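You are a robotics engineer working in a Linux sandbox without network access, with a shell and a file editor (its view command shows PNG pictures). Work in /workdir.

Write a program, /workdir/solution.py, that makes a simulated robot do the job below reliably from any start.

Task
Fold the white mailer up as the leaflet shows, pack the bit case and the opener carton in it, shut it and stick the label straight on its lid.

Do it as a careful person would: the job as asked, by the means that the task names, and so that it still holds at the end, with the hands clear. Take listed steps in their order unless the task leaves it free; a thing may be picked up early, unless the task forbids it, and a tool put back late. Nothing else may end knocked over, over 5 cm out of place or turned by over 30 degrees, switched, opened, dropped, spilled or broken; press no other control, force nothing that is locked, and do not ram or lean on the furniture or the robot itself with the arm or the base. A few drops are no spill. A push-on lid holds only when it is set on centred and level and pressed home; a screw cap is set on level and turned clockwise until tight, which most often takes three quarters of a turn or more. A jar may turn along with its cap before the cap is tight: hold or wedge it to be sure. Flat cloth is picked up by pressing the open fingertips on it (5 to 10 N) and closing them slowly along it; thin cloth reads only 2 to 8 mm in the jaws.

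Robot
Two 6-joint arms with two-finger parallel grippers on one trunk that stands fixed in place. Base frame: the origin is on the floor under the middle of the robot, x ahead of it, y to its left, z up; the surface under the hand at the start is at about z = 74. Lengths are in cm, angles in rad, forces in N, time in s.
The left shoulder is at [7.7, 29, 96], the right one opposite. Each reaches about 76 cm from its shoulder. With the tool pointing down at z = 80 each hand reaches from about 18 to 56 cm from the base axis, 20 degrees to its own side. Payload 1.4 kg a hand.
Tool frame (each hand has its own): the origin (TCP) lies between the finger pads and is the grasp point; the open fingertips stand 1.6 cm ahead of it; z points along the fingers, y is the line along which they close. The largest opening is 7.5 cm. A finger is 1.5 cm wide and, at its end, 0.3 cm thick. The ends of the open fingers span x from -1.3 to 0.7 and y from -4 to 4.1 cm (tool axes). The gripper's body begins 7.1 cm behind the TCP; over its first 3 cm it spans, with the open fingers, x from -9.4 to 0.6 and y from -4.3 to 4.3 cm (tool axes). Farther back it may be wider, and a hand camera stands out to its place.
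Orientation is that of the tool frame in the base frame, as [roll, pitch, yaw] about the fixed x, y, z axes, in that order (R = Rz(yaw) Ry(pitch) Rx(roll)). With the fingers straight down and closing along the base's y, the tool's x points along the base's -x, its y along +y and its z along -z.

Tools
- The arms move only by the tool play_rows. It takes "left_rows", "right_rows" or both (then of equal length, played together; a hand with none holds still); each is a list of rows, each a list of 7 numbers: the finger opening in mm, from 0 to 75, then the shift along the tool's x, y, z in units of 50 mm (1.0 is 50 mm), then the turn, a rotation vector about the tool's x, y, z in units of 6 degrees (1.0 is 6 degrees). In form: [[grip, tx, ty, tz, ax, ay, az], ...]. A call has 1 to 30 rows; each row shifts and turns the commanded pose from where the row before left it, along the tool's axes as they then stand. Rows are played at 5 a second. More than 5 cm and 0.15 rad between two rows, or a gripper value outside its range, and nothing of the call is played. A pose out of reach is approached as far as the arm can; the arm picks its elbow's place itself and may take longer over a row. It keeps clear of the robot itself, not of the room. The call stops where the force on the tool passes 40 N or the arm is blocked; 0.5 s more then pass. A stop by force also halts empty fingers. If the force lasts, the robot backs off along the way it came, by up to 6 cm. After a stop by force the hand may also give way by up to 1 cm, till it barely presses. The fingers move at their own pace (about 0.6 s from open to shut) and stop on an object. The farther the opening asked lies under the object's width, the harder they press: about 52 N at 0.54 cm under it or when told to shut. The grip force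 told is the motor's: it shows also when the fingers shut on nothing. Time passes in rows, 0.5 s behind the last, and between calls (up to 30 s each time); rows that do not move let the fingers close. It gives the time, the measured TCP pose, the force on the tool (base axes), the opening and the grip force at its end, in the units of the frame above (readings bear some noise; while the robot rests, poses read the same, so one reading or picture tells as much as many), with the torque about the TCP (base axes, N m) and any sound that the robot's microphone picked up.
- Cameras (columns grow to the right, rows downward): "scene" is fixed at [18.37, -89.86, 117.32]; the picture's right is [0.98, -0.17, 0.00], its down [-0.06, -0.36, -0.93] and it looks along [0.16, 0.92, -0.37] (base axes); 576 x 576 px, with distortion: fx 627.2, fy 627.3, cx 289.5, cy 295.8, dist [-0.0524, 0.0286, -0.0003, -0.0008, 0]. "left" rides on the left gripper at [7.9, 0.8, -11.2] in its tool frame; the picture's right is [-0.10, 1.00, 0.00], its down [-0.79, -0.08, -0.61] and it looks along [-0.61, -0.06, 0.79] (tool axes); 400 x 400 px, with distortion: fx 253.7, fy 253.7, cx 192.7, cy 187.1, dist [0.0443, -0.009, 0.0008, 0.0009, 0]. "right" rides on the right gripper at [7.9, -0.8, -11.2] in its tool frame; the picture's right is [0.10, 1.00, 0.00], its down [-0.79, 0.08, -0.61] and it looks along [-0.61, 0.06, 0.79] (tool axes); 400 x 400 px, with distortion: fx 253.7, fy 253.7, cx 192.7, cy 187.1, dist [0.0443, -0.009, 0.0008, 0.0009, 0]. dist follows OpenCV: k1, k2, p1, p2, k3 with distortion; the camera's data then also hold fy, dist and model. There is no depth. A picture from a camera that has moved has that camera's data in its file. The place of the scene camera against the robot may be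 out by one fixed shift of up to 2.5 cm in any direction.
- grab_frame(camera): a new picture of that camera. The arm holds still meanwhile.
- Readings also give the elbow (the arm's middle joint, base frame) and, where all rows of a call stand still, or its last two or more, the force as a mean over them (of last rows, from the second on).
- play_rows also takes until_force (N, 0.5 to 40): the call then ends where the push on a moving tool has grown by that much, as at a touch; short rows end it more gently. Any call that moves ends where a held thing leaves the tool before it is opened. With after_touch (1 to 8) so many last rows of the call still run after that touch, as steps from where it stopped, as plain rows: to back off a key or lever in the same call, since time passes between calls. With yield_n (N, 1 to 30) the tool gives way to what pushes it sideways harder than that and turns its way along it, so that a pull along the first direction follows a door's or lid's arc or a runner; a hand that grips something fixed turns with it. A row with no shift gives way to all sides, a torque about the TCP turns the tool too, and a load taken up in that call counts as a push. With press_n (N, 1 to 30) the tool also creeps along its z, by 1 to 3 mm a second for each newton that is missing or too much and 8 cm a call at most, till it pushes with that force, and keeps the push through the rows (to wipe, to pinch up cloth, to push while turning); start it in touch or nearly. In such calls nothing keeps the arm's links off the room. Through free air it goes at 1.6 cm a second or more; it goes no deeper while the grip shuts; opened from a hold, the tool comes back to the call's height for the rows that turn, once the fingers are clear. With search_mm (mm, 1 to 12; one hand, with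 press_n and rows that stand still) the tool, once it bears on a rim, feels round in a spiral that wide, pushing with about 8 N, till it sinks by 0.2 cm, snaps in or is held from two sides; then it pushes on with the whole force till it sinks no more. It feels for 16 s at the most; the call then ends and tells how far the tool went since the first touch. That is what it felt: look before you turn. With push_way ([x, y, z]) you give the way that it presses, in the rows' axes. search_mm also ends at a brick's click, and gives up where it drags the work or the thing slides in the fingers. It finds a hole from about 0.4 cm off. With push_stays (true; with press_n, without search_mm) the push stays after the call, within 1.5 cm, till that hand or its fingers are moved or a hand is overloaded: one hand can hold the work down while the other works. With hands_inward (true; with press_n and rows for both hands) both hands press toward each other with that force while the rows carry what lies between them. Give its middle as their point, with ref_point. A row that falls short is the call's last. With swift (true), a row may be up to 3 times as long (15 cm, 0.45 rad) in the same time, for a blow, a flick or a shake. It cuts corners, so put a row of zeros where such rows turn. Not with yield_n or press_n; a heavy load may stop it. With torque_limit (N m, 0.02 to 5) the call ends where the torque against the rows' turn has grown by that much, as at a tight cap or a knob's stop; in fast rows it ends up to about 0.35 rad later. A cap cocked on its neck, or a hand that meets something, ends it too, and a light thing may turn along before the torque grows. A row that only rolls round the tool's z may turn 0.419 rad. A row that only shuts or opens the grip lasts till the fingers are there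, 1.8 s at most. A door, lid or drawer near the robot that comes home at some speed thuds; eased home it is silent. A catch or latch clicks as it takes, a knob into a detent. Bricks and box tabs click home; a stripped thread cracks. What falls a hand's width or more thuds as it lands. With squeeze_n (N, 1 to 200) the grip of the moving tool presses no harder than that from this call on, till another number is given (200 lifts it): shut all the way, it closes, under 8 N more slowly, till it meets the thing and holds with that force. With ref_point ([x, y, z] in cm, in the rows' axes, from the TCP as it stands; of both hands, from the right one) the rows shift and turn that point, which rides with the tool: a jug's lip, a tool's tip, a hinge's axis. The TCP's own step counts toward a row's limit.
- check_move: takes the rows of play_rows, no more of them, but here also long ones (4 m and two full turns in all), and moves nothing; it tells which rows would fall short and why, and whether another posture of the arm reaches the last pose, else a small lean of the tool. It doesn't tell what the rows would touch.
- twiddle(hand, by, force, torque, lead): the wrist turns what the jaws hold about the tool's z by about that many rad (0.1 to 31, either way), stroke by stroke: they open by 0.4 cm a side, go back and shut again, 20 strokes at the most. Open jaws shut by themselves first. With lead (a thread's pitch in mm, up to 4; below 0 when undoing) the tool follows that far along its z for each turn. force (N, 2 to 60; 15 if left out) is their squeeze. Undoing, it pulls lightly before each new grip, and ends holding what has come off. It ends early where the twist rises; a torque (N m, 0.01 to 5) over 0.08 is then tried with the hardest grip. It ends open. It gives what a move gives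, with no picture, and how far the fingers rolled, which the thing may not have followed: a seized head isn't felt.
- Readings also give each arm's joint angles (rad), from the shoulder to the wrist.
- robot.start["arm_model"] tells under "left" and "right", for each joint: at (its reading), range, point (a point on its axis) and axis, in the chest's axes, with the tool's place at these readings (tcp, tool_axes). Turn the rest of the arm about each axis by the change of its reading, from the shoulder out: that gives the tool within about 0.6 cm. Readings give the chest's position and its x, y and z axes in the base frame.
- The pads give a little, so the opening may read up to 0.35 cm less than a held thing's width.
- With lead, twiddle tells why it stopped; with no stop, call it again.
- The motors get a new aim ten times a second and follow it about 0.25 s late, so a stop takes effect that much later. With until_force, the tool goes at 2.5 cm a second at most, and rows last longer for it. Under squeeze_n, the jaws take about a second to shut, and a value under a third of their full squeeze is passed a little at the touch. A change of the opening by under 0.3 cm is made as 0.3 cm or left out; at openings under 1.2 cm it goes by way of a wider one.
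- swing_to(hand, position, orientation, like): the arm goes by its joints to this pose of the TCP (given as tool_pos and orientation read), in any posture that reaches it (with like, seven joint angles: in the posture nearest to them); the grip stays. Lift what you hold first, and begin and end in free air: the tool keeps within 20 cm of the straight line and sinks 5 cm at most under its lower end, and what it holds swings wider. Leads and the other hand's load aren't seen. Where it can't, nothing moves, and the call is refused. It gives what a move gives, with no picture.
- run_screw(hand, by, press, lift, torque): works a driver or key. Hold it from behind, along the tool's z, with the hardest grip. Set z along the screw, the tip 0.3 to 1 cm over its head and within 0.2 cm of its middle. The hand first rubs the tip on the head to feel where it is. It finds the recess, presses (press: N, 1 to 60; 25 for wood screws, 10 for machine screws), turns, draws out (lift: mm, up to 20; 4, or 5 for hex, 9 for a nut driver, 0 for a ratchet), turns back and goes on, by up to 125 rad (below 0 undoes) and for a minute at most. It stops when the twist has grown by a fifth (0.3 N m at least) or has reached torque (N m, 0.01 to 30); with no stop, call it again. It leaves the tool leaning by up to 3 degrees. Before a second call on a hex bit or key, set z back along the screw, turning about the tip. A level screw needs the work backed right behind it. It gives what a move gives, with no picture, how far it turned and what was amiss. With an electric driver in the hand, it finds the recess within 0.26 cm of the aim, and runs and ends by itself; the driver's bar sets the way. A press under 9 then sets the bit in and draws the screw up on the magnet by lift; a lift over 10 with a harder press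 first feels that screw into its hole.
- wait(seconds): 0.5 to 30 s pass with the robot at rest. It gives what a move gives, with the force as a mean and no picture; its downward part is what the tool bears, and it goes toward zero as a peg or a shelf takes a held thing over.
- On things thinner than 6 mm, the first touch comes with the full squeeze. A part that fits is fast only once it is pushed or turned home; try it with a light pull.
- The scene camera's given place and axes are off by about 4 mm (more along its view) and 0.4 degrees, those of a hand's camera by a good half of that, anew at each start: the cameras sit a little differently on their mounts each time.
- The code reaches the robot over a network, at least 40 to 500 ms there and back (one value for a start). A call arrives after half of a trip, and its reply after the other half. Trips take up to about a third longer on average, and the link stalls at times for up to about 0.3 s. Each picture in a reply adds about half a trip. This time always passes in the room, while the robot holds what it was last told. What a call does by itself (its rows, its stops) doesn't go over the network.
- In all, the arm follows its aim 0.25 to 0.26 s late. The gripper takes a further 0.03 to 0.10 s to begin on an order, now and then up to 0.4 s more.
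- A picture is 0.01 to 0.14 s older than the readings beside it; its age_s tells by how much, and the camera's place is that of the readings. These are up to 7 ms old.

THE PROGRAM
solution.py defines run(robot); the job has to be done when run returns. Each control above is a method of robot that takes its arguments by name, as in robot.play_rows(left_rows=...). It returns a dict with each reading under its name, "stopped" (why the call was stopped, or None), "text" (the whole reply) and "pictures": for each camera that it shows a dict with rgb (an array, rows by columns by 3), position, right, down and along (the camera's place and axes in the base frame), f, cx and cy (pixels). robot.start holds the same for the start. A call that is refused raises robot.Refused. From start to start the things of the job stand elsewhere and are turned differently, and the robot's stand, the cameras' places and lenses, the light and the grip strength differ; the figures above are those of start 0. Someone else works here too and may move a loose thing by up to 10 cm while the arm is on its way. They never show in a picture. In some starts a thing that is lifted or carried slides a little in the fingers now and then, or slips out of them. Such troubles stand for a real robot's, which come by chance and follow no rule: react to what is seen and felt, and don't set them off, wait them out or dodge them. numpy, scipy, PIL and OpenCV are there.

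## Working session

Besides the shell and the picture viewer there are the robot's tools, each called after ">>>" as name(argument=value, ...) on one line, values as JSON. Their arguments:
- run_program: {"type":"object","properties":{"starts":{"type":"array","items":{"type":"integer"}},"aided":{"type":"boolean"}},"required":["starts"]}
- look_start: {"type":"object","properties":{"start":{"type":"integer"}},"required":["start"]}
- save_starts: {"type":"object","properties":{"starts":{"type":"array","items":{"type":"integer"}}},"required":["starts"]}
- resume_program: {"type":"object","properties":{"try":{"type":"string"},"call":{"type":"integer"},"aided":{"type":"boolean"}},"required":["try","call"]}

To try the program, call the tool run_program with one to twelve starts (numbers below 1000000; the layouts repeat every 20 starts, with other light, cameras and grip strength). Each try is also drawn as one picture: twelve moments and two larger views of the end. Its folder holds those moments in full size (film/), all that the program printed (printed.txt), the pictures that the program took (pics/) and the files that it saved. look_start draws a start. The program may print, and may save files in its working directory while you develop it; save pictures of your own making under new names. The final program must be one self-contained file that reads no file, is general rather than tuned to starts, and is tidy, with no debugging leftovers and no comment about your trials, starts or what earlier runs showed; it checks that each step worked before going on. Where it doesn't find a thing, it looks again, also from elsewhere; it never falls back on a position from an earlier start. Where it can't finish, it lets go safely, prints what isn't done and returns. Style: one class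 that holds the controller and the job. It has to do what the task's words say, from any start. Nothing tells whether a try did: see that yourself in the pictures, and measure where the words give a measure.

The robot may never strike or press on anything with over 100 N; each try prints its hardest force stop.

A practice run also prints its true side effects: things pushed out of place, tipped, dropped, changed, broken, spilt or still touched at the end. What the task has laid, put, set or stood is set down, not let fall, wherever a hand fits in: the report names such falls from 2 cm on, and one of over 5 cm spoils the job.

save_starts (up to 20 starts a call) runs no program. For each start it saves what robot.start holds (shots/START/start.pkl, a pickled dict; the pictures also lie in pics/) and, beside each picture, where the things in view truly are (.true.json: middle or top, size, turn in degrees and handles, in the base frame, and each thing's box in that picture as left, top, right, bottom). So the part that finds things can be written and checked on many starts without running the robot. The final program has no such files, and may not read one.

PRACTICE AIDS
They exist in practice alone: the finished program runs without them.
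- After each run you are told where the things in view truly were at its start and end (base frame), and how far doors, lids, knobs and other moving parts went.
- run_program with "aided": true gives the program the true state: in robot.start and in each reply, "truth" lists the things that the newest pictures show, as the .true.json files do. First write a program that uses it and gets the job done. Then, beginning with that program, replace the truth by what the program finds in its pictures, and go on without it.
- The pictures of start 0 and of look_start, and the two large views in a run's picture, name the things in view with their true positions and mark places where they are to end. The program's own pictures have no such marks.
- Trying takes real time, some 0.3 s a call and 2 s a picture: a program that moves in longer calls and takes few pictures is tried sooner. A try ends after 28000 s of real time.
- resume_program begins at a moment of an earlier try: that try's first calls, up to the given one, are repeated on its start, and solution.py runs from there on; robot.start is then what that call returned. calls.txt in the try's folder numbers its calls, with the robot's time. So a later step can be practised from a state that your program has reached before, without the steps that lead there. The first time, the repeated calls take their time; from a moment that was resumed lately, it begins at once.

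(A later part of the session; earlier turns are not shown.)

```bash
cd /workdir && wc -l src/* && cat src/3_control.py
```

```text
  380 src/1_geometry.py
  438 src/2_vision.py
  358 src/3_control.py
  737 src/4_steps.py
 1913 total
# ---------------------------------------------------------------- the job

# Left-hand poses (point, yaw, pitch, roll) from which the flat blank is seen; the right hand mirrors them.
WIDE_STATIONS = [((11, 12, 13), 10, 10, 0), ((-4, 20, 16), 5, 0, -55), ((-4, 15, 17), -40, 40, 5),
                 ((4, 24, 15), -50, 55, 0), ((12, 16, 13), -105, 0, 10)]
CLOSE_STATIONS = [((0, 12, 7), -100, 25, -20), ((14, 17, 10), -105, -10, 0), ((12, 9, 10), -110, 40, 5),
                  ((-8, 21, 20), -60, 40, 20), ((7, 10, 6), -30, 50, 15), ((6, 15, 9), 20, 65, -5),
                  ((7, 7, 10), 25, 45, -60), ((-10, 7, 11), 5, -10, -45)]
LOOKOUT = ((-1, 21, 15), -70, 25, 0)
OTHER_LOOKOUTS = ((-3, 20, 21), -55, 5, 0), ((2, 27, 19), -70, 20, 0)
PARKED = ((-3, 36, 18), -60, 30, 0)

# Where the mailer is put for the walls and the left side, for the right side, for the tuck flap and for the rest.
FIRST_PLACE, SECOND_PLACE, TUCK_PLACE, LAST_PLACE = vec(39, 3, 8), vec(38, 16.5, 0), vec(37, 3, 0), vec(39, 9, 7)

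# Grip force for what is packed, in the order of packing, and where along the label the fingertips take it.
ITEMS = {'bit case': 20, 'opener carton': 10}
LABEL_GRIP = -2.5

# Outer wall, wall top, inner wall, front ear and back ear of a side whose tabs are in their slots.
LOCKED_SIDE = (90, 79, 100, 89, 89)

WING_DOUBTS = {'left wing': (2, 15, 30)}
WINGS_DOUBTS = {'lid': range(-30, 46, 15), 'left wing': (10, 40, 65, 95), 'right wing': (10, 40, 65, 95)}
LID_DOUBTS = {'lid': range(10, 95, 12), 'tuck': (45, 60, 88)}


def side_doubts(hand):
    return {f'{hand} outer': (0, 16, 33, 50, 90), f'{hand} top': (0, 15, 38, 81), f'{hand} inner': (0, 30, 70, 98)}


class MailerJob:
    def __init__(self, robot):
        self.robot = robot
        self.reading = robot.start
        self.errors = {LEFT: np.zeros(24), RIGHT: np.zeros(24), 'scene': np.zeros(6)}
        self.sightings, self.blank_frames = [], []
        self.wood_hues = {camera: [] for camera in self.errors}
        self.box, self.flat_place = ORIGIN.copy(), None
        self.folds = dict.fromkeys(PANELS, 0.0)
        self.items = {}
        self.carried = self.label_hold = None
        self.clicks = self.carton_offset = 0
        self.grips = {hand: 10 * self.opening(hand) for hand in HANDS}
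        self.commanded, self.aims = {}, {}
        for hand in HANDS:
            self.rest(hand)

    # ------------------------------------------------------------ controller

    @staticmethod
    def expect(condition, complaint):
        if not condition:
            raise RuntimeError(complaint)

    def opening(self, hand):
        return self.reading[f'{hand}_opening']

    def read_pose(self, hand):
        return (vec(*self.reading[f'{hand}_tool_pos']),
                Rotation.from_euler('xyz', self.reading[f'{hand}_orientation']).as_matrix())

    def corrected(self, hand, tcp, axes):
        q = inverse(hand, tcp, axes)[0]
        return true_pose(hand, q, gravity_torques(hand, q), self.errors[hand])

    def tip(self, hand, frame=None):
        """The way at which the hand is, in the given frame or the box frame."""
        frame = self.box if frame is None else frame
        tcp, axes = self.corrected(hand, *self.read_pose(hand))
        return to_frame(frame, tcp + axes @ TIP), rot_z(-frame[2]) @ axes

    def aim(self, hand, frame=None):
        """The way to which the hand was last sent, without its force."""
        frame = self.box if frame is None else frame
        return to_frame(frame, self.aims[hand][0]), rot_z(-frame[2]) @ self.aims[hand][1]

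    def rest(self, hand):
        """Take the place where the hand is as the start of its next move."""
        self.commanded[hand] = self.read_pose(hand)
        self.aims[hand] = way_to_base(ORIGIN, self.tip(hand, ORIGIN))

    def command_for(self, hand, tip, axes, force):
        """The pose to ask for so that the soft, misreading arm stands at the tip pose and exerts the force."""
        goal = tip - axes @ TIP
        tcp, turn = goal, axes
        for _ in range(3):
            got = self.corrected(hand, tcp, turn)
            tcp, turn = tcp + goal - got[0], axes @ got[1].T @ turn
        if not force.any():
            return tcp, turn
        q = inverse(hand, tcp, turn)[0]
        _, _, points, directions = forward(hand, q)
        torques = np.cross(directions, tcp + turn @ TIP - points) @ force / 100
        return forward(hand, q + torques / JOINT_STIFFNESS)[:2]

    def slack(self, hand, ways, frame):
        """How much room (rad) the joints have at these ways; less near the trunk or far aside, where a wall may be."""
        poses = [self.command_for(hand, *way_to_base(frame, way)) for way in ways]
        aside = max(abs(tcp - axes @ WRIST_TO_TCP)[1] for tcp, axes in poses)
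        return min(0.25, *(min(inverse(hand, *pose)[1], trunk_gap(*pose) / 12) for pose in poses)) - max(aside - 41, 0) / 100

    def rows_to(self, poses):
        """Rows for each hand that lead from its commanded pose to the given one."""
        gaps = np.array([gap(self.commanded[hand], pose) for hand, pose in poses.items()])
        count = int((gaps / (4.9, 0.147)).max()) + 1
        rows = {hand: [] for hand in poses}
        for hand, pose in poses.items():
            first = last = self.commanded[hand]
            for i in range(count):
                now = blend(first, pose, (i + 1) / count)
                shift, turn = (now[0] - last[0]) @ last[1], rotation_vector(last[1].T @ now[1])
                rows[hand].append(np.r_[self.grips[hand], shift / 5, np.degrees(turn) / 6].tolist())
                last = now
            self.commanded[hand] = pose
        return rows

    def play(self, path, **options):
        """Play a list of {hand: pose}. Returns why it stopped early, or None; a stop relaxes both arms."""
        parts = [self.rows_to(poses) for poses in path]
        rows = {hand: [row for part in parts for row in part[hand]] for hand in path[0]}
        for first in range(0, max(map(len, rows.values())), 30):
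            self.reading = self.robot.play_rows(
                **{f'{hand}_rows': rows[hand][first:first + 30] for hand in rows}, **options)
            self.clicks += str(self.reading.get('heard')).count('click')
            stop = self.reading['stopped'] or ('out of reach' if 'out of reach' in self.reading['text'] else None)
            if self.reading['stopped']:
                self.commanded = {hand: self.read_pose(hand) for hand in HANDS}
            if stop:
                for hand in rows:
                    self.rest(hand)
                return str(stop)
        return None

    def move(self, routes, grip=None, step=2.5, free=False, frame=None, loaded=False, **options):
        """Take the hands through their ways together; a shorter route waits at its end.

        After a move through free air, part of the lag that is left is made up in the next move.
        A loaded move ends where the held thing leaves the hand.
        """
        frame = self.box if frame is None else frame
        path = []
        for leg in range(max(map(len, routes.values()))):
            goals = {hand: way_to_base(frame, ways[min(leg, len(ways) - 1)]) for hand, ways in routes.items()}
            count = 1
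            for hand, goal in goals.items():
                distance, turn = gap(self.aims[hand], goal)
                load = np.linalg.norm(goal[2] - self.aims[hand][2])
                count = max(count, *np.ceil([distance / step, (turn + 0.012 * load) / 0.12, load / 5]).astype(int))
            path += [{hand: self.command_for(hand, *blend(self.aims[hand], goal, (i + 1) / count))
                      for hand, goal in goals.items()} for i in range(count)]
            self.aims.update(goals)
        if grip is not None:
            self.grips.update(dict.fromkeys(routes, float(np.clip(grip, 0, 75))))
        stop = self.play(path, **options)
        while stop and ('held thing' in stop or (free and stop == 'out of reach')):
            if loaded:
                return self.wait(0.5)
            behind = [sum(gap(self.commanded[hand], poses[hand])[0] for hand in routes) for poses in path]
            path = path[np.argmin(behind) + 1:]
            stop = path and self.play(path, **options)
        self.expect(not stop, f'a move was stopped ({stop})')
        self.aims.update(goals)
        if free:
            for hand in routes:
                self.commanded[hand] = blend(self.commanded[hand], self.read_pose(hand), 0.6)

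    def go(self, hand, *ways, **options):
        self.move({hand: ways}, **options)

    def both(self, route, **options):
        self.move({hand: route(hand) for hand in HANDS}, **options)

    def swing(self, hand, way, frame=None):
        """Ways from the hand's aim to the given way that are straight in joint space and do not dip."""
        frame = self.box if frame is None else frame
        ends = self.aims[hand], way_to_base(frame, way)
        q = [inverse(hand, end[0] - end[1] @ TIP, end[1])[0] for end in ends]
        ways = []
        for part in (0.25, 0.5, 0.75):
            tcp, axes = forward(hand, q[0] + part * (q[1] - q[0]))[:2]
            tip = tcp + axes @ TIP
            tip[2] = max(tip[2], min(ends[0][0][2], ends[1][0][2]))
            ways.append((to_frame(frame, tip), rot_z(-frame[2]) @ axes))
        return ways + [way]

    def fly(self, hand, *ways, frame=None, **options):
        """A free move to the first way by the joints, and on through the others."""
        self.go(hand, *self.swing(hand, ways[0], frame), *ways[1:], frame=frame, **{'step': 4, 'free': True, **options})

    def set_grip(self, grip, *hands, **options):
        self.grips.update(dict.fromkeys(hands, float(np.clip(grip, 0, 75))))
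        self.play([{hand: self.commanded[hand] for hand in hands}], **options)

    def holds(self, hand, least=0.12, most=0.45):
        return self.grips[hand] == 0 and least <= self.opening(hand) <= most

    def pinch(self, hand, what, least=0.12, most=0.45, **options):
        self.set_grip(0, hand, **options)
        self.expect(self.holds(hand, least, most), f'the {hand} hand missed {what}')

    def press(self, hand, ways, force, **options):
        """Come down on the last of the ways, feel the height there and bear on it."""
        *approach, way = ways
        self.go(hand, *approach, shifted(way, z=1.5), free=True, **options)
        self.go(hand, shifted(way, z=-0.4), step=0.7)
        felt = shifted(way, z=self.tip(hand)[0][2] - way[0][2])
        self.go(hand, pushing(felt, force))
        missing = force - self.reading[f'{hand}_contact_force'][2]
        if missing > 6:
            self.go(hand, pushing(felt, force + min(missing, 12) - 3))

    def back_out(self, hand):
        """Open a pinch, draw the fingers back along themselves and raise them over the walls."""
        point, axes = self.tip(hand)
        self.go(hand, (point, axes))
        if 0.1 < self.opening(hand) < 5:
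            self.set_grip(10 * self.opening(hand) + 25, hand, squeeze_n=200)
        if point[2] < 15 or abs(point[1]) < 15:
            point = point - 7 * axes[:, 2]
            self.go(hand, (point, axes), (np.maximum(point, (-np.inf, -np.inf, 15)), axes), free=True)

    def wait(self, seconds):
        self.reading = self.robot.wait(seconds=seconds)

    # ------------------------------------------------------------ seeing

    def develop(self, camera, picture):
        """The shot for a picture taken at the present readings."""
        left, _, right = np.linalg.svd(np.c_[picture['right'], picture['down'], picture['along']])
        mount = {'camera': camera, 'eye': vec(*picture['position']), 'axes': left @ right}
        if camera in HANDS:
            tcp, axes = self.read_pose(camera)
            q = inverse(camera, tcp, axes)[0]
            mount.update(eye=(mount['eye'] - tcp) @ axes, axes=axes.T @ mount['axes'],
                         joints=q, torques=gravity_torques(camera, q))
        shot = {'fy': picture['f'], 'dist': np.zeros(5), **picture, 'mount': mount}
        shot['eye'], shot['axes'] = camera_pose(mount, self.errors[camera])
        hue, shot['green'], shot['light'] = shades(picture['rgb'])
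        hues, wood = self.wood_hues[camera], wood_hue(shot, hue)
        if wood is not None and len(hues) < 9:
            hues.append(wood)
        shot['hue'] = hue - (np.median(hues) if hues else -0.4)
        table = (np.abs(shot['hue']) < 0.12) & (shot['light'] > np.log(35))
        for shade, usual in (('green', -0.2), ('light', np.log(110))):
            shot[shade] -= np.median(shot[shade][table]) if table.sum() > 500 else usual
        return shot

    def shoot(self, camera):
        return self.develop(camera, self.robot.grab_frame(camera=camera)['pictures'][camera])

    def withdraw(self, *hands, to=LOOKOUT):
        """Open the hands and take them to where their cameras overlook the mailer."""
        self.move({hand: self.swing(hand, sided(hand, *to)) for hand in hands}, grip=75, step=4, free=True)

    def shoot_past_fingers(self, camera):
        """A shot in which the camera's own fingers are blacked out."""
        shot = self.shoot(camera)
        if camera in HANDS:
            tips = TIP + np.outer((-0.5, 0.5), self.opening(camera) * EY)
            first, last = np.sort(project({**shot, **shot['mount']}, tips)[:, 0]).astype(int)
            shot['light'][262:] = shot['light'][140:, :first + 8] = shot['light'][140:, last - 8:] = -5
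        return shot

    def look(self, doubts=None):
        """Bring the box frame and the folds up to date; if the view is poor, the idle hands look from elsewhere."""
        idle = [hand for hand in HANDS if self.grips[hand] == 75]
        for station in (None, *OTHER_LOOKOUTS):
            if station and idle:
                self.withdraw(*idle, to=station)
            prior = dict(self.folds, x=self.box[0], y=self.box[1], yaw=self.box[2])
            shots = [self.shoot_past_fingers(camera) for camera in self.errors]
            state = fit_mailer(shots, prior, doubts or {})
            if state:
                self.box, self.folds = frame_of(state), {name: state[name] for name in PANELS}
                self.carton_offset = carton_offset(shots, self.box)
                return
        self.expect(False, 'the mailer is not seen clearly')

    def look_flat(self):
        """Find the flat blank again near where it was."""
        self.withdraw(*HANDS)
        shots = [self.shoot(camera) for camera in self.errors]
        frame, area = match_blank(shots, self.box, 16, 24)
        if area > 800:
            self.box = frame
        else:
            self.find_blank()
            shots = [self.shoot(camera) for camera in self.errors]
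        state = flat_state(self.box)
        self.box = frame_of(fit_edges(shots, state, state, {'x': 2, 'y': 2, 'yaw': 4}, (0.15, 0.005), (8, 5, 3, 2))[0])

    def find_blank(self):
        """Search the whole table for the flat blank, if need be from several places."""
        for stand in (None, ((26, 22, 22), -25, 5, 0), ((30, 34, 18), -60, 20, 0), ((34, 12, 24), 0, -5, 0)):
            if stand:
                self.both(lambda hand: self.swing(hand, sided(hand, *stand), ORIGIN),
                          grip=75, step=4, free=True, frame=ORIGIN)
            shots = [self.shoot(camera) for camera in self.errors]
            frame, area = match_blank(shots, vec(35, -5, 0), 28, 60)
            if area > 800:
                self.box = frame
                return
        self.expect(False, 'the flat mailer was not found')

    def survey(self, stations):
        """Look at the flat blank from the stations and calibrate arms and cameras on it."""
        index = len(self.blank_frames)
        frame = vec(np.clip(self.box[0], 32, 36), np.clip(self.box[1], -8, 8), 0)
        shots = []
        for number, station in enumerate(stations):
            self.both(lambda hand: self.swing(hand, sided(hand, *station), frame),
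                      grip=75, step=4, free=True, frame=frame)
            shots += [self.shoot(camera) for camera in (self.errors if number == 1 else HANDS)]
        errors, frames = self.errors, self.blank_frames + [self.box]
        for _ in range(2):
            sightings = []
            for shot in shots:
                shot['eye'], shot['axes'] = camera_pose(shot['mount'], errors[shot['mount']['camera']])
                seen = locate_camera(shot, frames[-1])
                if seen:
                    sightings.append((shot['mount'], index, seen))
            errors, frames, misfits = calibrate(self.sightings + sightings, errors, frames)
        for hand in HANDS:
            good = sum(mount['camera'] == hand and misfit < 7
                       for (mount, *_), misfit in zip(sightings, misfits[len(self.sightings):]))
            self.expect(good >= 0.7 * len(stations), 'the pictures of the flat mailer do not agree')
        self.sightings += sightings
        self.errors, self.blank_frames, self.box = errors, list(frames), frames[-1].copy()
        for hand in HANDS:
            self.aims[hand] = way_to_base(ORIGIN, self.tip(hand, ORIGIN))

    def overlook(self, hand, point, distance):
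        """The way, in the base frame, from which the hand's camera best looks down on the point."""
        def way(yaw, pitch):
            axes = tool(yaw, pitch)
            return point - axes @ (3.5 - 0.3 * distance, 0, distance), axes

        def merit(choice):
            return self.slack(hand, [way(*choice)], ORIGIN) - abs(choice[1] + 15) / 400 - abs(choice[0]) / 3000

        return way(*max(itertools.product(range(-60, 61, 20), range(-15, 46, 10)), key=merit))

    def find(self, hand, name, near=None):
        """Look for a thing on the hand's side of the table, and again from close above till it is seen whole."""
        height = LABEL_HEIGHT if name == 'label' else 0
        places = [vec(x, SIDE[hand] * y, height) for x, y in ((42, 34), (34, 24), (52, 26), (48, 44), (32, 42))]
        for place in ([] if near is None else [vec(*near[:2], height)]) + places:
            distance = 12 if near is not None and (place[:2] == near[:2]).all() else 22 - height
            for aside in (0, 0, 0, -4, 4):
                self.fly(hand, self.overlook(hand, place + (0, aside, 0), distance), grip=75, frame=ORIGIN)
                seen = spot(self.shoot_past_fingers(hand) if height else self.shoot(hand), name, height)
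                if not seen or seen[1] > 9 or SIDE[hand] * seen[0][1] < 0:
                    break
                if seen[1] < 1 and np.linalg.norm(seen[0][:2] - place[:2]) < 4 and distance == 12:
                    return seen[0]
                place, distance = vec(*seen[0][:2], height), 12
        self.expect(False, f'the {name} was not found')
```

```bash
cd /workdir && cat src/4_steps.py | head -420
```

```text
    # ------------------------------------------------------------ making room

    def item_grasp(self, item, target):
        """Tool axes, in the item's frame, and the target frame that leave the left arm most room to move."""
        choices = []
        for end, target_end, pitch in itertools.product((0, 180), (0, 180), (15, 30, 0, -12, 42)):
            axes, there = tool(end, pitch), target + vec(0, 0, target_end)
            room = min(self.slack(LEFT, [(z * EZ, axes) for z in (0.6, 9)], frame) for frame in (item, there))
            choices.append((room - abs(pitch - 15) / 500, axes, there))
        return max(choices, key=lambda choice: choice[0])[1:]

    def pick(self, name, target):
        """Grip the item and lift it a little. Returns the tool axes, and the target frame for that grip."""
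        def check():
            seen = spot(self.shoot(LEFT), name)
            self.expect(seen and seen[1] < 2.4 and (np.abs(wrap(seen[0] - item, 180)) < (1.2, 1.2, 10)).all(),
                        f'the {name} has moved')

        item = self.items[name] = self.find(LEFT, name, self.items.get(name))
        axes, there = self.item_grasp(item, target)
        self.fly(LEFT, (7 * EZ, axes), (3.2 * EZ, axes), grip=75, frame=item)
        check()
        self.go(LEFT, (0.7 * EZ, axes), step=0.3, frame=item, until_force=15)
        check()
        self.lift(name, item, axes, 0)
        return axes, there

    def lift(self, name, frame, axes, level):
        self.pinch(LEFT, f'the {name}', *SIZES[name][1] + vec(-0.5, 0.3), squeeze_n=ITEMS[name])
        self.carried = name, axes, self.tip(LEFT)[0][2] - level
        self.carry([((level + 3.7) * EZ, axes)], frame)

    def carry(self, ways, frame, step=2.5):
        """Move the held item; if it slips out, note where that was."""
        name = self.carried[0]
        self.go(LEFT, *ways, step=step, frame=frame, loaded=True)
        if not self.holds(LEFT, *SIZES[name][1] + vec(-0.5, 0.3)):
            self.items[name], self.carried = self.tip(LEFT, ORIGIN)[0] * (1, 1, 0), None
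            self.expect(False, f'the {name} slipped from the fingers')

    def set_down(self, frame, level):
        """See where the item that hangs over the frame sits in the fingers, and lower it into its place."""
        name, axes, overhang = self.carried
        point, shot = self.tip(LEFT, frame)[0], self.shoot(LEFT)
        seen, aim = spot(shot, name, point[2] - overhang), frame
        if seen and seen[1] < 1.4:
            middle = shot['eye'][:2] + (seen[0][:2] - shot['eye'][:2]) * SIZES[name][0] / seen[2]
            aim = frame + vec(*to_base(frame, point)[:2] - middle, wrap(frame[2] - seen[0][2], 180))
        self.carry([(z * EZ, axes) for z in (point[2], level + min(overhang, 0.6) - 0.1)], aim, step=1)
        self.set_grip(10 * self.opening(LEFT) + 10, LEFT, squeeze_n=200)
        self.items[name], self.carried = frame, None
        self.go(LEFT, (10 * EZ, axes), free=True, frame=aim)

    def clear_table(self):
        """Set the things to be packed aside if they lie where the mailer will be folded."""
        def corners(name, frame):
            return to_base(frame, SIZES[name] * list(itertools.product((-.5, 0, .5), (-.5, .5), (0,))))[:, :2]

        places = self.items
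        places.update({name: self.find(LEFT, name, places.get(name)) for name in ITEMS})
        for (name, other), wish in zip(itertools.permutations(ITEMS), ((36, 34, 0), (49, 34, 0))):
            if corners(name, places[name])[:, 1].min() > 30:
                continue
            taken = np.vstack([corners(other, places[other]), to_base(self.box, RIM_POINTS)[:, :2]])
            sites = [vec(x, *site) for x in range(35, 56, 2) for site in ((35, 0), (39, 0), (37.5, 90))]
            site = max(sites, key=lambda site: min(np.linalg.norm(
                corners(name, site)[:, None] - taken, axis=2).min(), 3.3) - 0.03 * np.abs(site - wish).sum())
            axes, site = self.pick(name, site)
            self.carry(self.swing(LEFT, (3.7 * EZ, axes), site), site)
            self.set_down(site, 0)

    def slide(self, target):
        """Slide the flat blank towards the target frame, with the fingertips of both hands on its side flaps."""
        def touch(hand, part=0, z=0):
            point, axes = sided(hand, (3.5, 12, CARD + 0.3 + z), -60, 8, 0)
            return to_base(self.box + (target - self.box) * part, point) - TABLE * EZ, axes

        def dragged(hand):
            ways = [touch(hand, part) for part in np.linspace(0, 1.15, 6)]
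            lead = (ways[-1][0] - ways[0][0]) / max(gap(ways[0], ways[-1])[0], 1)
            return [shifted(way, *1.5 * lead) for way in ways]

        self.both(lambda hand: self.swing(hand, touch(hand, z=6), ORIGIN) + [touch(hand, z=1.2)],
                  grip=0, step=4, free=True, frame=ORIGIN)
        self.both(lambda hand: [touch(hand)] * 6, frame=ORIGIN, press_n=3)
        self.both(dragged, step=1.2, frame=ORIGIN, press_n=3)
        self.box = target.copy()
        for hand in HANDS:
            self.rest(hand)
        self.both(lambda hand: [shifted(self.aim(hand), z=z) for z in (2, 7)], free=True)

    def centre(self):
        """Bring the flat blank square in front of the robot."""
        for _ in range(10):
            self.look_flat()
            if (np.abs(self.box - self.flat_place) < (0.9, 2, 4)).all():
                return
            self.slide(self.flat_place)
        self.expect(False, 'the flat mailer does not slide')

    # ------------------------------------------------------------ front and back walls

    def lift_wing(self, radius):
        """Crease the left wing so that it stands clear of the table and a finger fits under it."""
        axes = tool(14, 25, -8)

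        def finger(y, z):
            way = by_finger((vec(17.5, y, z), axes), np.sign(axes[1, 1]), 45)
            return way[0] + 0.6 * axes[:, 0] * np.sign(axes[2, 0]), axes

        self.fly(LEFT, finger(14.1, 8), finger(14.1, 1.2), grip=45)
        hold = vec(15.5, 2, 0.6), tool(20, 26, 34)
        self.press(RIGHT, self.swing(RIGHT, shifted(hold, -1.5, -2, 7)) + [hold], 18, grip=0, step=4)
        self.go(LEFT, finger(14.1, -0.7), step=0.5)
        level = self.tip(LEFT)[0][2] - finger(14.1, 0)[0][2] + 0.12
        self.go(LEFT, finger(14.1, level), finger(8.15 + radius, level), step=0.5)
        self.go(LEFT, *[finger(4.4 + radius + 3.75 * cos(angle), level + 5.03 * sin(angle))
                        for angle in (1.5, 3, 4.5, 6, *np.linspace(8, 50, 7))], finger(14.8, 5), step=1.2)
        self.go(RIGHT, hold, shifted(hold, x=-2, z=5), free=True)
        self.folds['left wing'] = 14
        self.withdraw(*HANDS)
        self.look(WING_DOUBTS)

    def raise_lid(self):
        """Lift the lid by its wing till it stays off the table, then swing it upright on a finger and pinch it."""
        def under(x, y, z):
            return by_finger((vec(x, y, z), tool(22, 0, -68)), 1, 75)

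        self.fly(LEFT, under(15.5, 17, 7), under(15.5, 16, 1.5), grip=75)
        hold = vec(-3.5, -7, 0.65), tool(90, 44)
        self.press(RIGHT, self.swing(RIGHT, shifted(hold, z=5.5)) + [hold], 22, grip=50)
        wing = self.folds['left wing']
        self.go(LEFT, under(15.5, 15, 0.3), under(17, wing_reach(wing), 0.3), step=0.7)
        self.go(LEFT, *[lid_lift(angle, wing=wing) for angle in range(6, 49, 6)], step=2)
        self.wait(2)
        self.go(LEFT, *[lid_lift(angle, wing=wing) for angle in (40, 30, 20, 10, 4)], lid_lift(4), step=2)
        self.go(LEFT, *[lid_lift(angle) for angle in (*range(12, 67, 9), 75, 85, 96)], step=2)
        for grip in (50, 25, 0):
            self.go(LEFT, lid_lift(96, grip), grip=grip)
        self.expect(self.holds(LEFT), 'the left hand missed the lid')
        self.go(LEFT, lid_pinch(98, 98, 7))
        self.go(RIGHT, shifted(hold, z=1), shifted(hold, -2, -6, 7.5), free=True)
        self.folds.update({'back': 85, 'lid': 12, 'left wing': 6})

    def lid_angles(self):
        """The angles of the back wall and the lid from the table."""
        return self.folds['back'], self.folds['back'] + self.folds['lid']

    def take_lid(self, way):
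        if gap(self.tip(LEFT), way)[0] > 3:
            self.fly(LEFT, shifted(way, y=11, z=2), grip=75)
        self.go(LEFT, way, step=1.5)
        self.pinch(LEFT, 'the lid')

    def drag_blank(self, pinch, trail):
        """Take the blank, by this pinch on its lid, to where it is folded; the floor trails behind the lid."""
        self.withdraw(RIGHT)
        target = FIRST_PLACE + (-0.3, -0.3, 1)
        for _ in range(3):
            self.box = target + trail
            self.go(LEFT, pushing(pinch, 2), step=1.5)
            self.expect(self.holds(LEFT), 'the lid slipped from the fingers')
            self.box = target.copy()
            self.withdraw(RIGHT)
            self.look({'back': (75, 85, 95), 'lid': (-10, 5, 20)})
            if (np.abs(self.box - target) < (0.8, 1.5, 4)).all():
                break
            trail = trail + target - self.box

    def fold_back_wall(self):
        """Overbend the back wall so that it stays upright, and bend the lid back out of the way."""
        if self.folds['back'] < 35:
            if self.folds['back'] < 6:
                self.centre()
                for radius in (2.6, 2.1, 1.7):
                    if self.folds['left wing'] < 10:
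                        self.lift_wing(radius)
                self.expect(self.folds['left wing'] >= 10, 'the wing slips off the finger')
            self.raise_lid()
        else:
            back, lid = self.lid_angles()
            self.take_lid(lid_pinch(back, lid))
            self.go(LEFT, *[lid_pinch(*angles, 7) for angles in np.linspace((back, lid), (98, 98), 6)], step=1.5)
        self.drag_blank(lid_pinch(98, 98), vec(4, 2.5, 3))
        self.go(LEFT, *[lid_pinch(angle, angle, 7) for angle in np.linspace(100, 137, 9)], step=1.5)
        self.folds.update(back=136, lid=2)
        self.look()
        self.expect(self.holds(LEFT) and abs(self.folds['back'] - 136) < 12, 'the back wall does not follow the lid')
        clear = vec(2, -14, 14), tool(65, 30, 4)
        self.fly(RIGHT, clear, back_push(136, off=4), grip=0, step=2.5)
        self.go(RIGHT, back_push(136), back_push(141, 12), step=1)
        self.move({LEFT: [lid_pinch(149, 137), lid_pinch(157, 135)], RIGHT: [back_push(149, 20), back_push(157, 28)]},
                  step=0.5)
        self.wait(2)
        self.go(LEFT, *[lid_pinch(154, lid) for lid in (127, 117, 107)], step=1)
        self.wait(4)
        self.go(LEFT, lid_pinch(154, 127))
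        self.move({LEFT: [lid_pinch(147, 121, 3), lid_pinch(139, 115, 7)],
                   RIGHT: [back_push(149, 14), back_push(141, 8)]}, step=0.5)
        self.go(RIGHT, back_push(138, off=4), clear, free=True)
        self.go(LEFT, *[lid_pinch(angle, angle - 24, 4) for angle in np.linspace(134, 96, 8)], step=2)
        self.go(LEFT, lid_pinch(96, 72), grip=50)
        self.folds.update({'back': 95, 'lid': -30, 'left wing': 10, 'left back ear': -42, 'right back ear': -42})
        self.withdraw(RIGHT)
        self.look()
        self.expect(self.folds['back'] > 84 and self.folds['lid'] < -12, 'the back wall springs back')

    def raise_front_wall(self):
        """Lift the blank by its lid to get a finger under the front wall, and turn that wall upright."""
        back = self.folds['back']
        lid = back + self.folds['lid'] + 5

        def held(lift):
            return shifted(lid_pinch(back, lid), z=lift)

        def wall(angle, force=0, radius=3.3):
            return front_pinch(angle, force, radius, pitch=26, y=-5)

        def scoop(x, z, angle=44):
            return vec(x, -5, z) + 3.75 * slope(90 - angle), wall(angle)[1]

        self.take_lid(held(0))
        if (np.abs(self.box - FIRST_PLACE) > (2.2, 4, 8)).any():
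            self.drag_blank(held(0), ORIGIN)
            self.go(LEFT, held(0))
        self.fly(RIGHT, (vec(-9, -9, 12), wall(70)[1]), scoop(-12.4, 3, 52), grip=75, step=2.5)
        self.go(RIGHT, scoop(-12.4, 0.9, 52))
        self.go(LEFT, held(3), held(6.8), step=1.5)
        self.go(RIGHT, scoop(-9.3, 0.9), step=1)
        self.go(LEFT, held(0.8), step=1.2)
        for grip in (50, 25, 0):
            self.go(RIGHT, blend(wall(44)[:2], scoop(-9.3, 0.9), grip / 75), grip=grip)
        self.expect(self.holds(RIGHT), 'the right hand missed the front wall')
        self.go(LEFT, held(0.3), grip=45)
        self.go(RIGHT, wall(50, 6), *[wall(angle, 10) for angle in (60, 75, 90)], step=1.5)
        self.go(LEFT, shifted(held(0), y=9, z=3), free=True)
        self.folds['front'] = 87
        self.withdraw(LEFT)
        self.box[0] += 1.5
        self.look()

    def fold_front_wall(self):
        """Overbend the front wall while the left hand holds the floor down, and keep hold of that wall."""
        if self.folds['front'] < 38:
            self.raise_front_wall()
        hold = vec(2.6, 5.5, 0.65), tool(-90, 32, 8)
        self.fly(LEFT, shifted(hold, -2.6, 9.5, 9.5), shifted(hold, z=2.5), grip=0, step=2.5)
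        self.press(LEFT, [hold], 23)
        if self.holds(RIGHT):
            self.go(RIGHT, front_pinch(88, 0, 3.8, 26, -5))
            self.set_grip(20, RIGHT)
            self.go(RIGHT, front_pinch(72, 0, 4.5, 26, -5), free=True)
        self.go(RIGHT, front_pinch(60, 0, 8, 26, -5), free=True)
        self.go(RIGHT, front_push(30, radius=7.5), front_push(30), grip=0, free=True)
        self.go(RIGHT, *[front_push(angle) for angle in np.linspace(50, 138, 9)],
                front_push(146, 14), front_push(156, 27), step=1.5)
        self.wait(6)
        self.go(RIGHT, *[front_push(angle) for angle in np.linspace(142, 72, 8)])
        self.folds.update({'front': 92, 'left front ear': -38, 'right front ear': -38})
        self.go(RIGHT, front_pinch(75, radius=8.5), free=True)
        self.take_front_wall()
        self.go(LEFT, shifted(hold, z=1), shifted(hold, -1.6, 0.5, 8.5), shifted(hold, -2, 10, 12), free=True)

    def take_front_wall(self):
        angle = self.folds['front']
        self.fly(RIGHT, front_pinch(angle, radius=8.5), step=2.5)
        self.set_grip(35, RIGHT)
        self.go(RIGHT, front_pinch(angle), step=1.5)
        self.pinch(RIGHT, 'the front wall')
        self.go(RIGHT, front_pinch(92, 10))

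    # ------------------------------------------------------------ side walls

    def fold_ears(self, hand):
        """Overbend the two ears on this hand's side, so that they stay turned in."""
        def back(angle, turned=None):
            turned = angle if turned is None else turned
            axes = sided(hand, ORIGIN, np.interp(turned, [-50, 30, 100], [0, 12, 35]),
                         np.interp(turned, [-50, 100], [5, -8]), -58)[1]
            return ear_point(hand, 'back', angle, 83), axes

        def front(angle, turned=None):
            roll = np.interp(angle if turned is None else turned, [110, 150], [0, -15])
            return ear_point(hand, 'front', angle, 90), sided(hand, ORIGIN, -75, 50, roll)[1]

        side = SIDE[hand]
        self.fly(hand, *[sided(hand, point, 0, 5, -58) for point in ((9, 20, 9), (11, 15, 2.4), (10.8, 11.6, 2.2))],
                 grip=0, step=2.5)
        self.go(hand, *[back(angle) for angle in np.linspace(-30, 158, 11)], step=1.2)
        self.wait(4)
        self.go(hand, *[back(angle, 100) for angle in (130, 105, 80, 60)], shifted(back(60, 100), y=4 * side, z=3),
                step=1.5, free=True)
        self.go(hand, sided(hand, (-3, 20, 11), -30, 30, -25), shifted(front(-58), -2, 4 * side, 3),
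                shifted(front(-58), x=-1), free=True)
        self.go(hand, *[front(angle) for angle in np.linspace(-40, 158, 11)], step=1.2)
        self.wait(4)
        self.go(hand, *[front(angle, 0) for angle in (130, 105, 80, 60)], shifted(front(60), y=4 * side, z=4),
                step=1.5, free=True)
        self.folds.update({f'{hand} front ear': 85, f'{hand} back ear': 87})

    def raise_flap(self, hand):
        """The other hand lifts the box for a moment, so that a finger gets under the long side flap."""
        holder, flap = OTHER[hand], [f'{hand} {name}' for name in ('outer', 'top', 'inner')]
        if holder == RIGHT:
            up = front_pinch(80, 6), front_pinch(62), shifted(front_pinch(62), z=3.5)
            down = front_pinch(64), front_pinch(90, 15)
        else:
            up, down = (side_pinch(LEFT), side_pinch(LEFT, 6.5)), (side_pinch(LEFT), side_pinch(LEFT, force=15))
        self.fly(hand, flap_push(hand, 24, 9, -30), flap_push(hand, 25, 3, -40), flap_push(hand, 24.8, 1, -42),
                 grip=0, step=2.5)
        creased = sum(self.folds[name] for name in flap) > 45
        self.go(holder, *up)
        self.go(hand, flap_push(hand, 15 if creased else 20.6, 0.9, -50), step=1)
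        self.go(holder, *down, step=1)
        if not creased:
            self.go(hand, flap_push(hand, 20.2, 2, -50), step=1.2)
            self.folds.update(dict.fromkeys(flap, 6))
            self.look()
            self.expect(sum(self.folds[name] for name in flap) > 7, 'the finger did not get under the side flap')
            self.go(hand, *[flap_push(hand, *place) for place in (
                (19.9, 3.6, -50), (18.2, 2.3, -52), (16.2, 1.1, -54), (15.7, 2.1, -54, 5))], step=0.8)
        self.expect(self.holds(holder, most=1.3), 'the mailer slipped from the fingers')

    def roll_flap(self, hand):
        """One finger stands the flap's outer wall up while the other rolls the rest over the ears and down inside."""
        self.go(hand, flap_push(hand, 14.6, 2.9, -54, 12), flap_push(hand, 12.9, 4.2, -55, 20), step=0.8)
        for place in ((12.4, 4.6, -55, 24, 20), (11.9, 4.9, -55, 27, 38), (11.4, 5.1, -55, 30, 56)):
            self.go(hand, flap_push(hand, *place), grip=place[-1], step=0.7)
        self.go(hand, *[flap_push(hand, y, z, roll, 33, 60) for y, z, roll in (
            (10.7, 5.1, -45), (10.1, 4.9, -33), (9.8, 4.5, -23))], grip=60, step=0.7)
        for inner, outer in (((4, 5.8), (9.8, 4.3)), ((4.6, 4.2), (9.7, 3.7)), ((5.2, 3.2), (9.8, 3.3)),
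                             ((6, 2.4), (9.8, 2.8)), ((6.8, 2.3), (9.8, 2.6))):
            way, grip = astride(hand, inner, outer)
            self.go(hand, way, grip=grip, step=0.5)
        self.go(hand, side_pinch(hand, 2.4, y=8.6, roll=5), grip=0)
        self.go(hand, side_pinch(hand, 2.4), step=0.15)
        self.expect(self.holds(hand, 0.7, 1.3), f'the {hand} side flap did not roll over')

    def guide_wall(self, hand):
        """Close the fingers to just the double wall's thickness, which puts its tabs over their slots."""
        for grip in (9.5, 9.5, 9.2, 9.8, 9.5):
            self.set_grip(13, hand)
            self.go(hand, palm_press(hand, 1.4), step=0.3)
            self.set_grip(grip, hand)
            if self.opening(hand) < 0.975 and self.reading[f'{hand}_finger_force'] < 12:
                return

    def seat_tabs(self, hand):
        """Guide the double wall between the fingers and press on its top till both its tabs click into the floor."""
        offset = 0.8 * (self.tip(hand)[0][1] - self.aim(hand)[0][1])
        self.box[:2] = to_base(self.box, offset * EY)[:2]
        self.set_grip(13, hand)
        self.go(hand, blend(side_pinch(hand, 3.4), palm_press(hand, 2.6), 0.5), palm_press(hand, 2.4), step=0.7)
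        for _ in range(4):
            if self.clicks >= 2:
                break
            self.guide_wall(hand)
            with contextlib.suppress(RuntimeError):
                for step in range(2, 16):
                    self.go(hand, palm_press(hand, 1.4 - 0.08 * step, 2.2 * step), step=0.15)
                    if self.clicks >= 2 or np.linalg.norm(self.reading[f'{hand}_contact_force']) > 33:
                        break
            self.go(hand, palm_press(hand, 1.6))
        self.set_grip(13, hand)
        self.set_grip(35, hand)
        self.go(hand, side_pinch(hand, 10.5), free=True)
        if self.clicks >= 2:
            self.note_side(hand, *LOCKED_SIDE)

    def note_side(self, hand, *angles):
        names = (f'{hand} {name}' for name in ('outer', 'top', 'inner', 'front ear', 'back ear'))
        self.folds.update(zip(names, angles), front=89)

    def side_locked(self, hand):
        return min(self.folds[f'{hand} outer'], self.folds[f'{hand} inner']) > 80

    def fold_side(self, hand):
        ears = {f'{hand} {wall} ear': (-40, 0, 45, 85) for wall in ('front', 'back')}
        if not self.side_locked(hand):
            (self.hold_by_front if hand == LEFT else self.hold_by_side)()
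            self.withdraw(hand)
            self.look()
            if min(self.folds[ear] for ear in ears) < 65:
                self.fold_ears(hand)
                self.withdraw(hand)
                self.look(ears)
                self.expect(min(self.folds[ear] for ear in ears) > 55, f'the {hand} ears spring back')
            self.clicks = 0
            self.raise_flap(hand)
            self.note_side(hand, 50, 38, 70, 85, 85)
            self.roll_flap(hand)
            self.seat_tabs(hand)
            self.withdraw(hand)
            self.look(side_doubts(hand))
        self.expect(self.side_locked(hand), f'the {hand} side wall does not lock')
        self.note_side(hand, *LOCKED_SIDE)

    def hold_by_front(self):
        """The right hand, pinching the front wall, puts the box in its first place and holds it down."""
        if not self.holds(RIGHT):
            self.take_front_wall()
        self.go(RIGHT, front_pinch(92, 1))
        self.box = FIRST_PLACE + (1, 0, 0)
        self.go(RIGHT, front_pinch(92, 1), front_pinch(92, 15), step=1)

    def hold_by_side(self, target=SECOND_PLACE):
        """The left hand, pinching the side wall, takes the box to the target frame and holds it down."""
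        if not self.holds(LEFT, 0.6, 1.3):
            self.fly(LEFT, side_pinch(LEFT, 11), side_pinch(LEFT, 8), grip=35)
            self.go(LEFT, side_pinch(LEFT))
            self.pinch(LEFT, 'the side wall', 0.6, 1.3)
        if self.holds(RIGHT):
            self.go(RIGHT, front_pinch(90), grip=30)
            self.go(RIGHT, front_pinch(90, radius=9), (vec(-8, -16, 14), tool(45, 20)), free=True)
        elif target[1] < self.box[1]:
            self.fly(RIGHT, sided(RIGHT, *PARKED), frame=target)
        self.go(LEFT, side_pinch(LEFT, 3.6))
        self.box = target.copy()
        self.go(LEFT, side_pinch(LEFT, 3.6), side_pinch(LEFT), side_pinch(LEFT, force=12), step=2)
        self.expect(self.holds(LEFT, 0.6, 1.3), 'the side wall slipped from the fingers')
```

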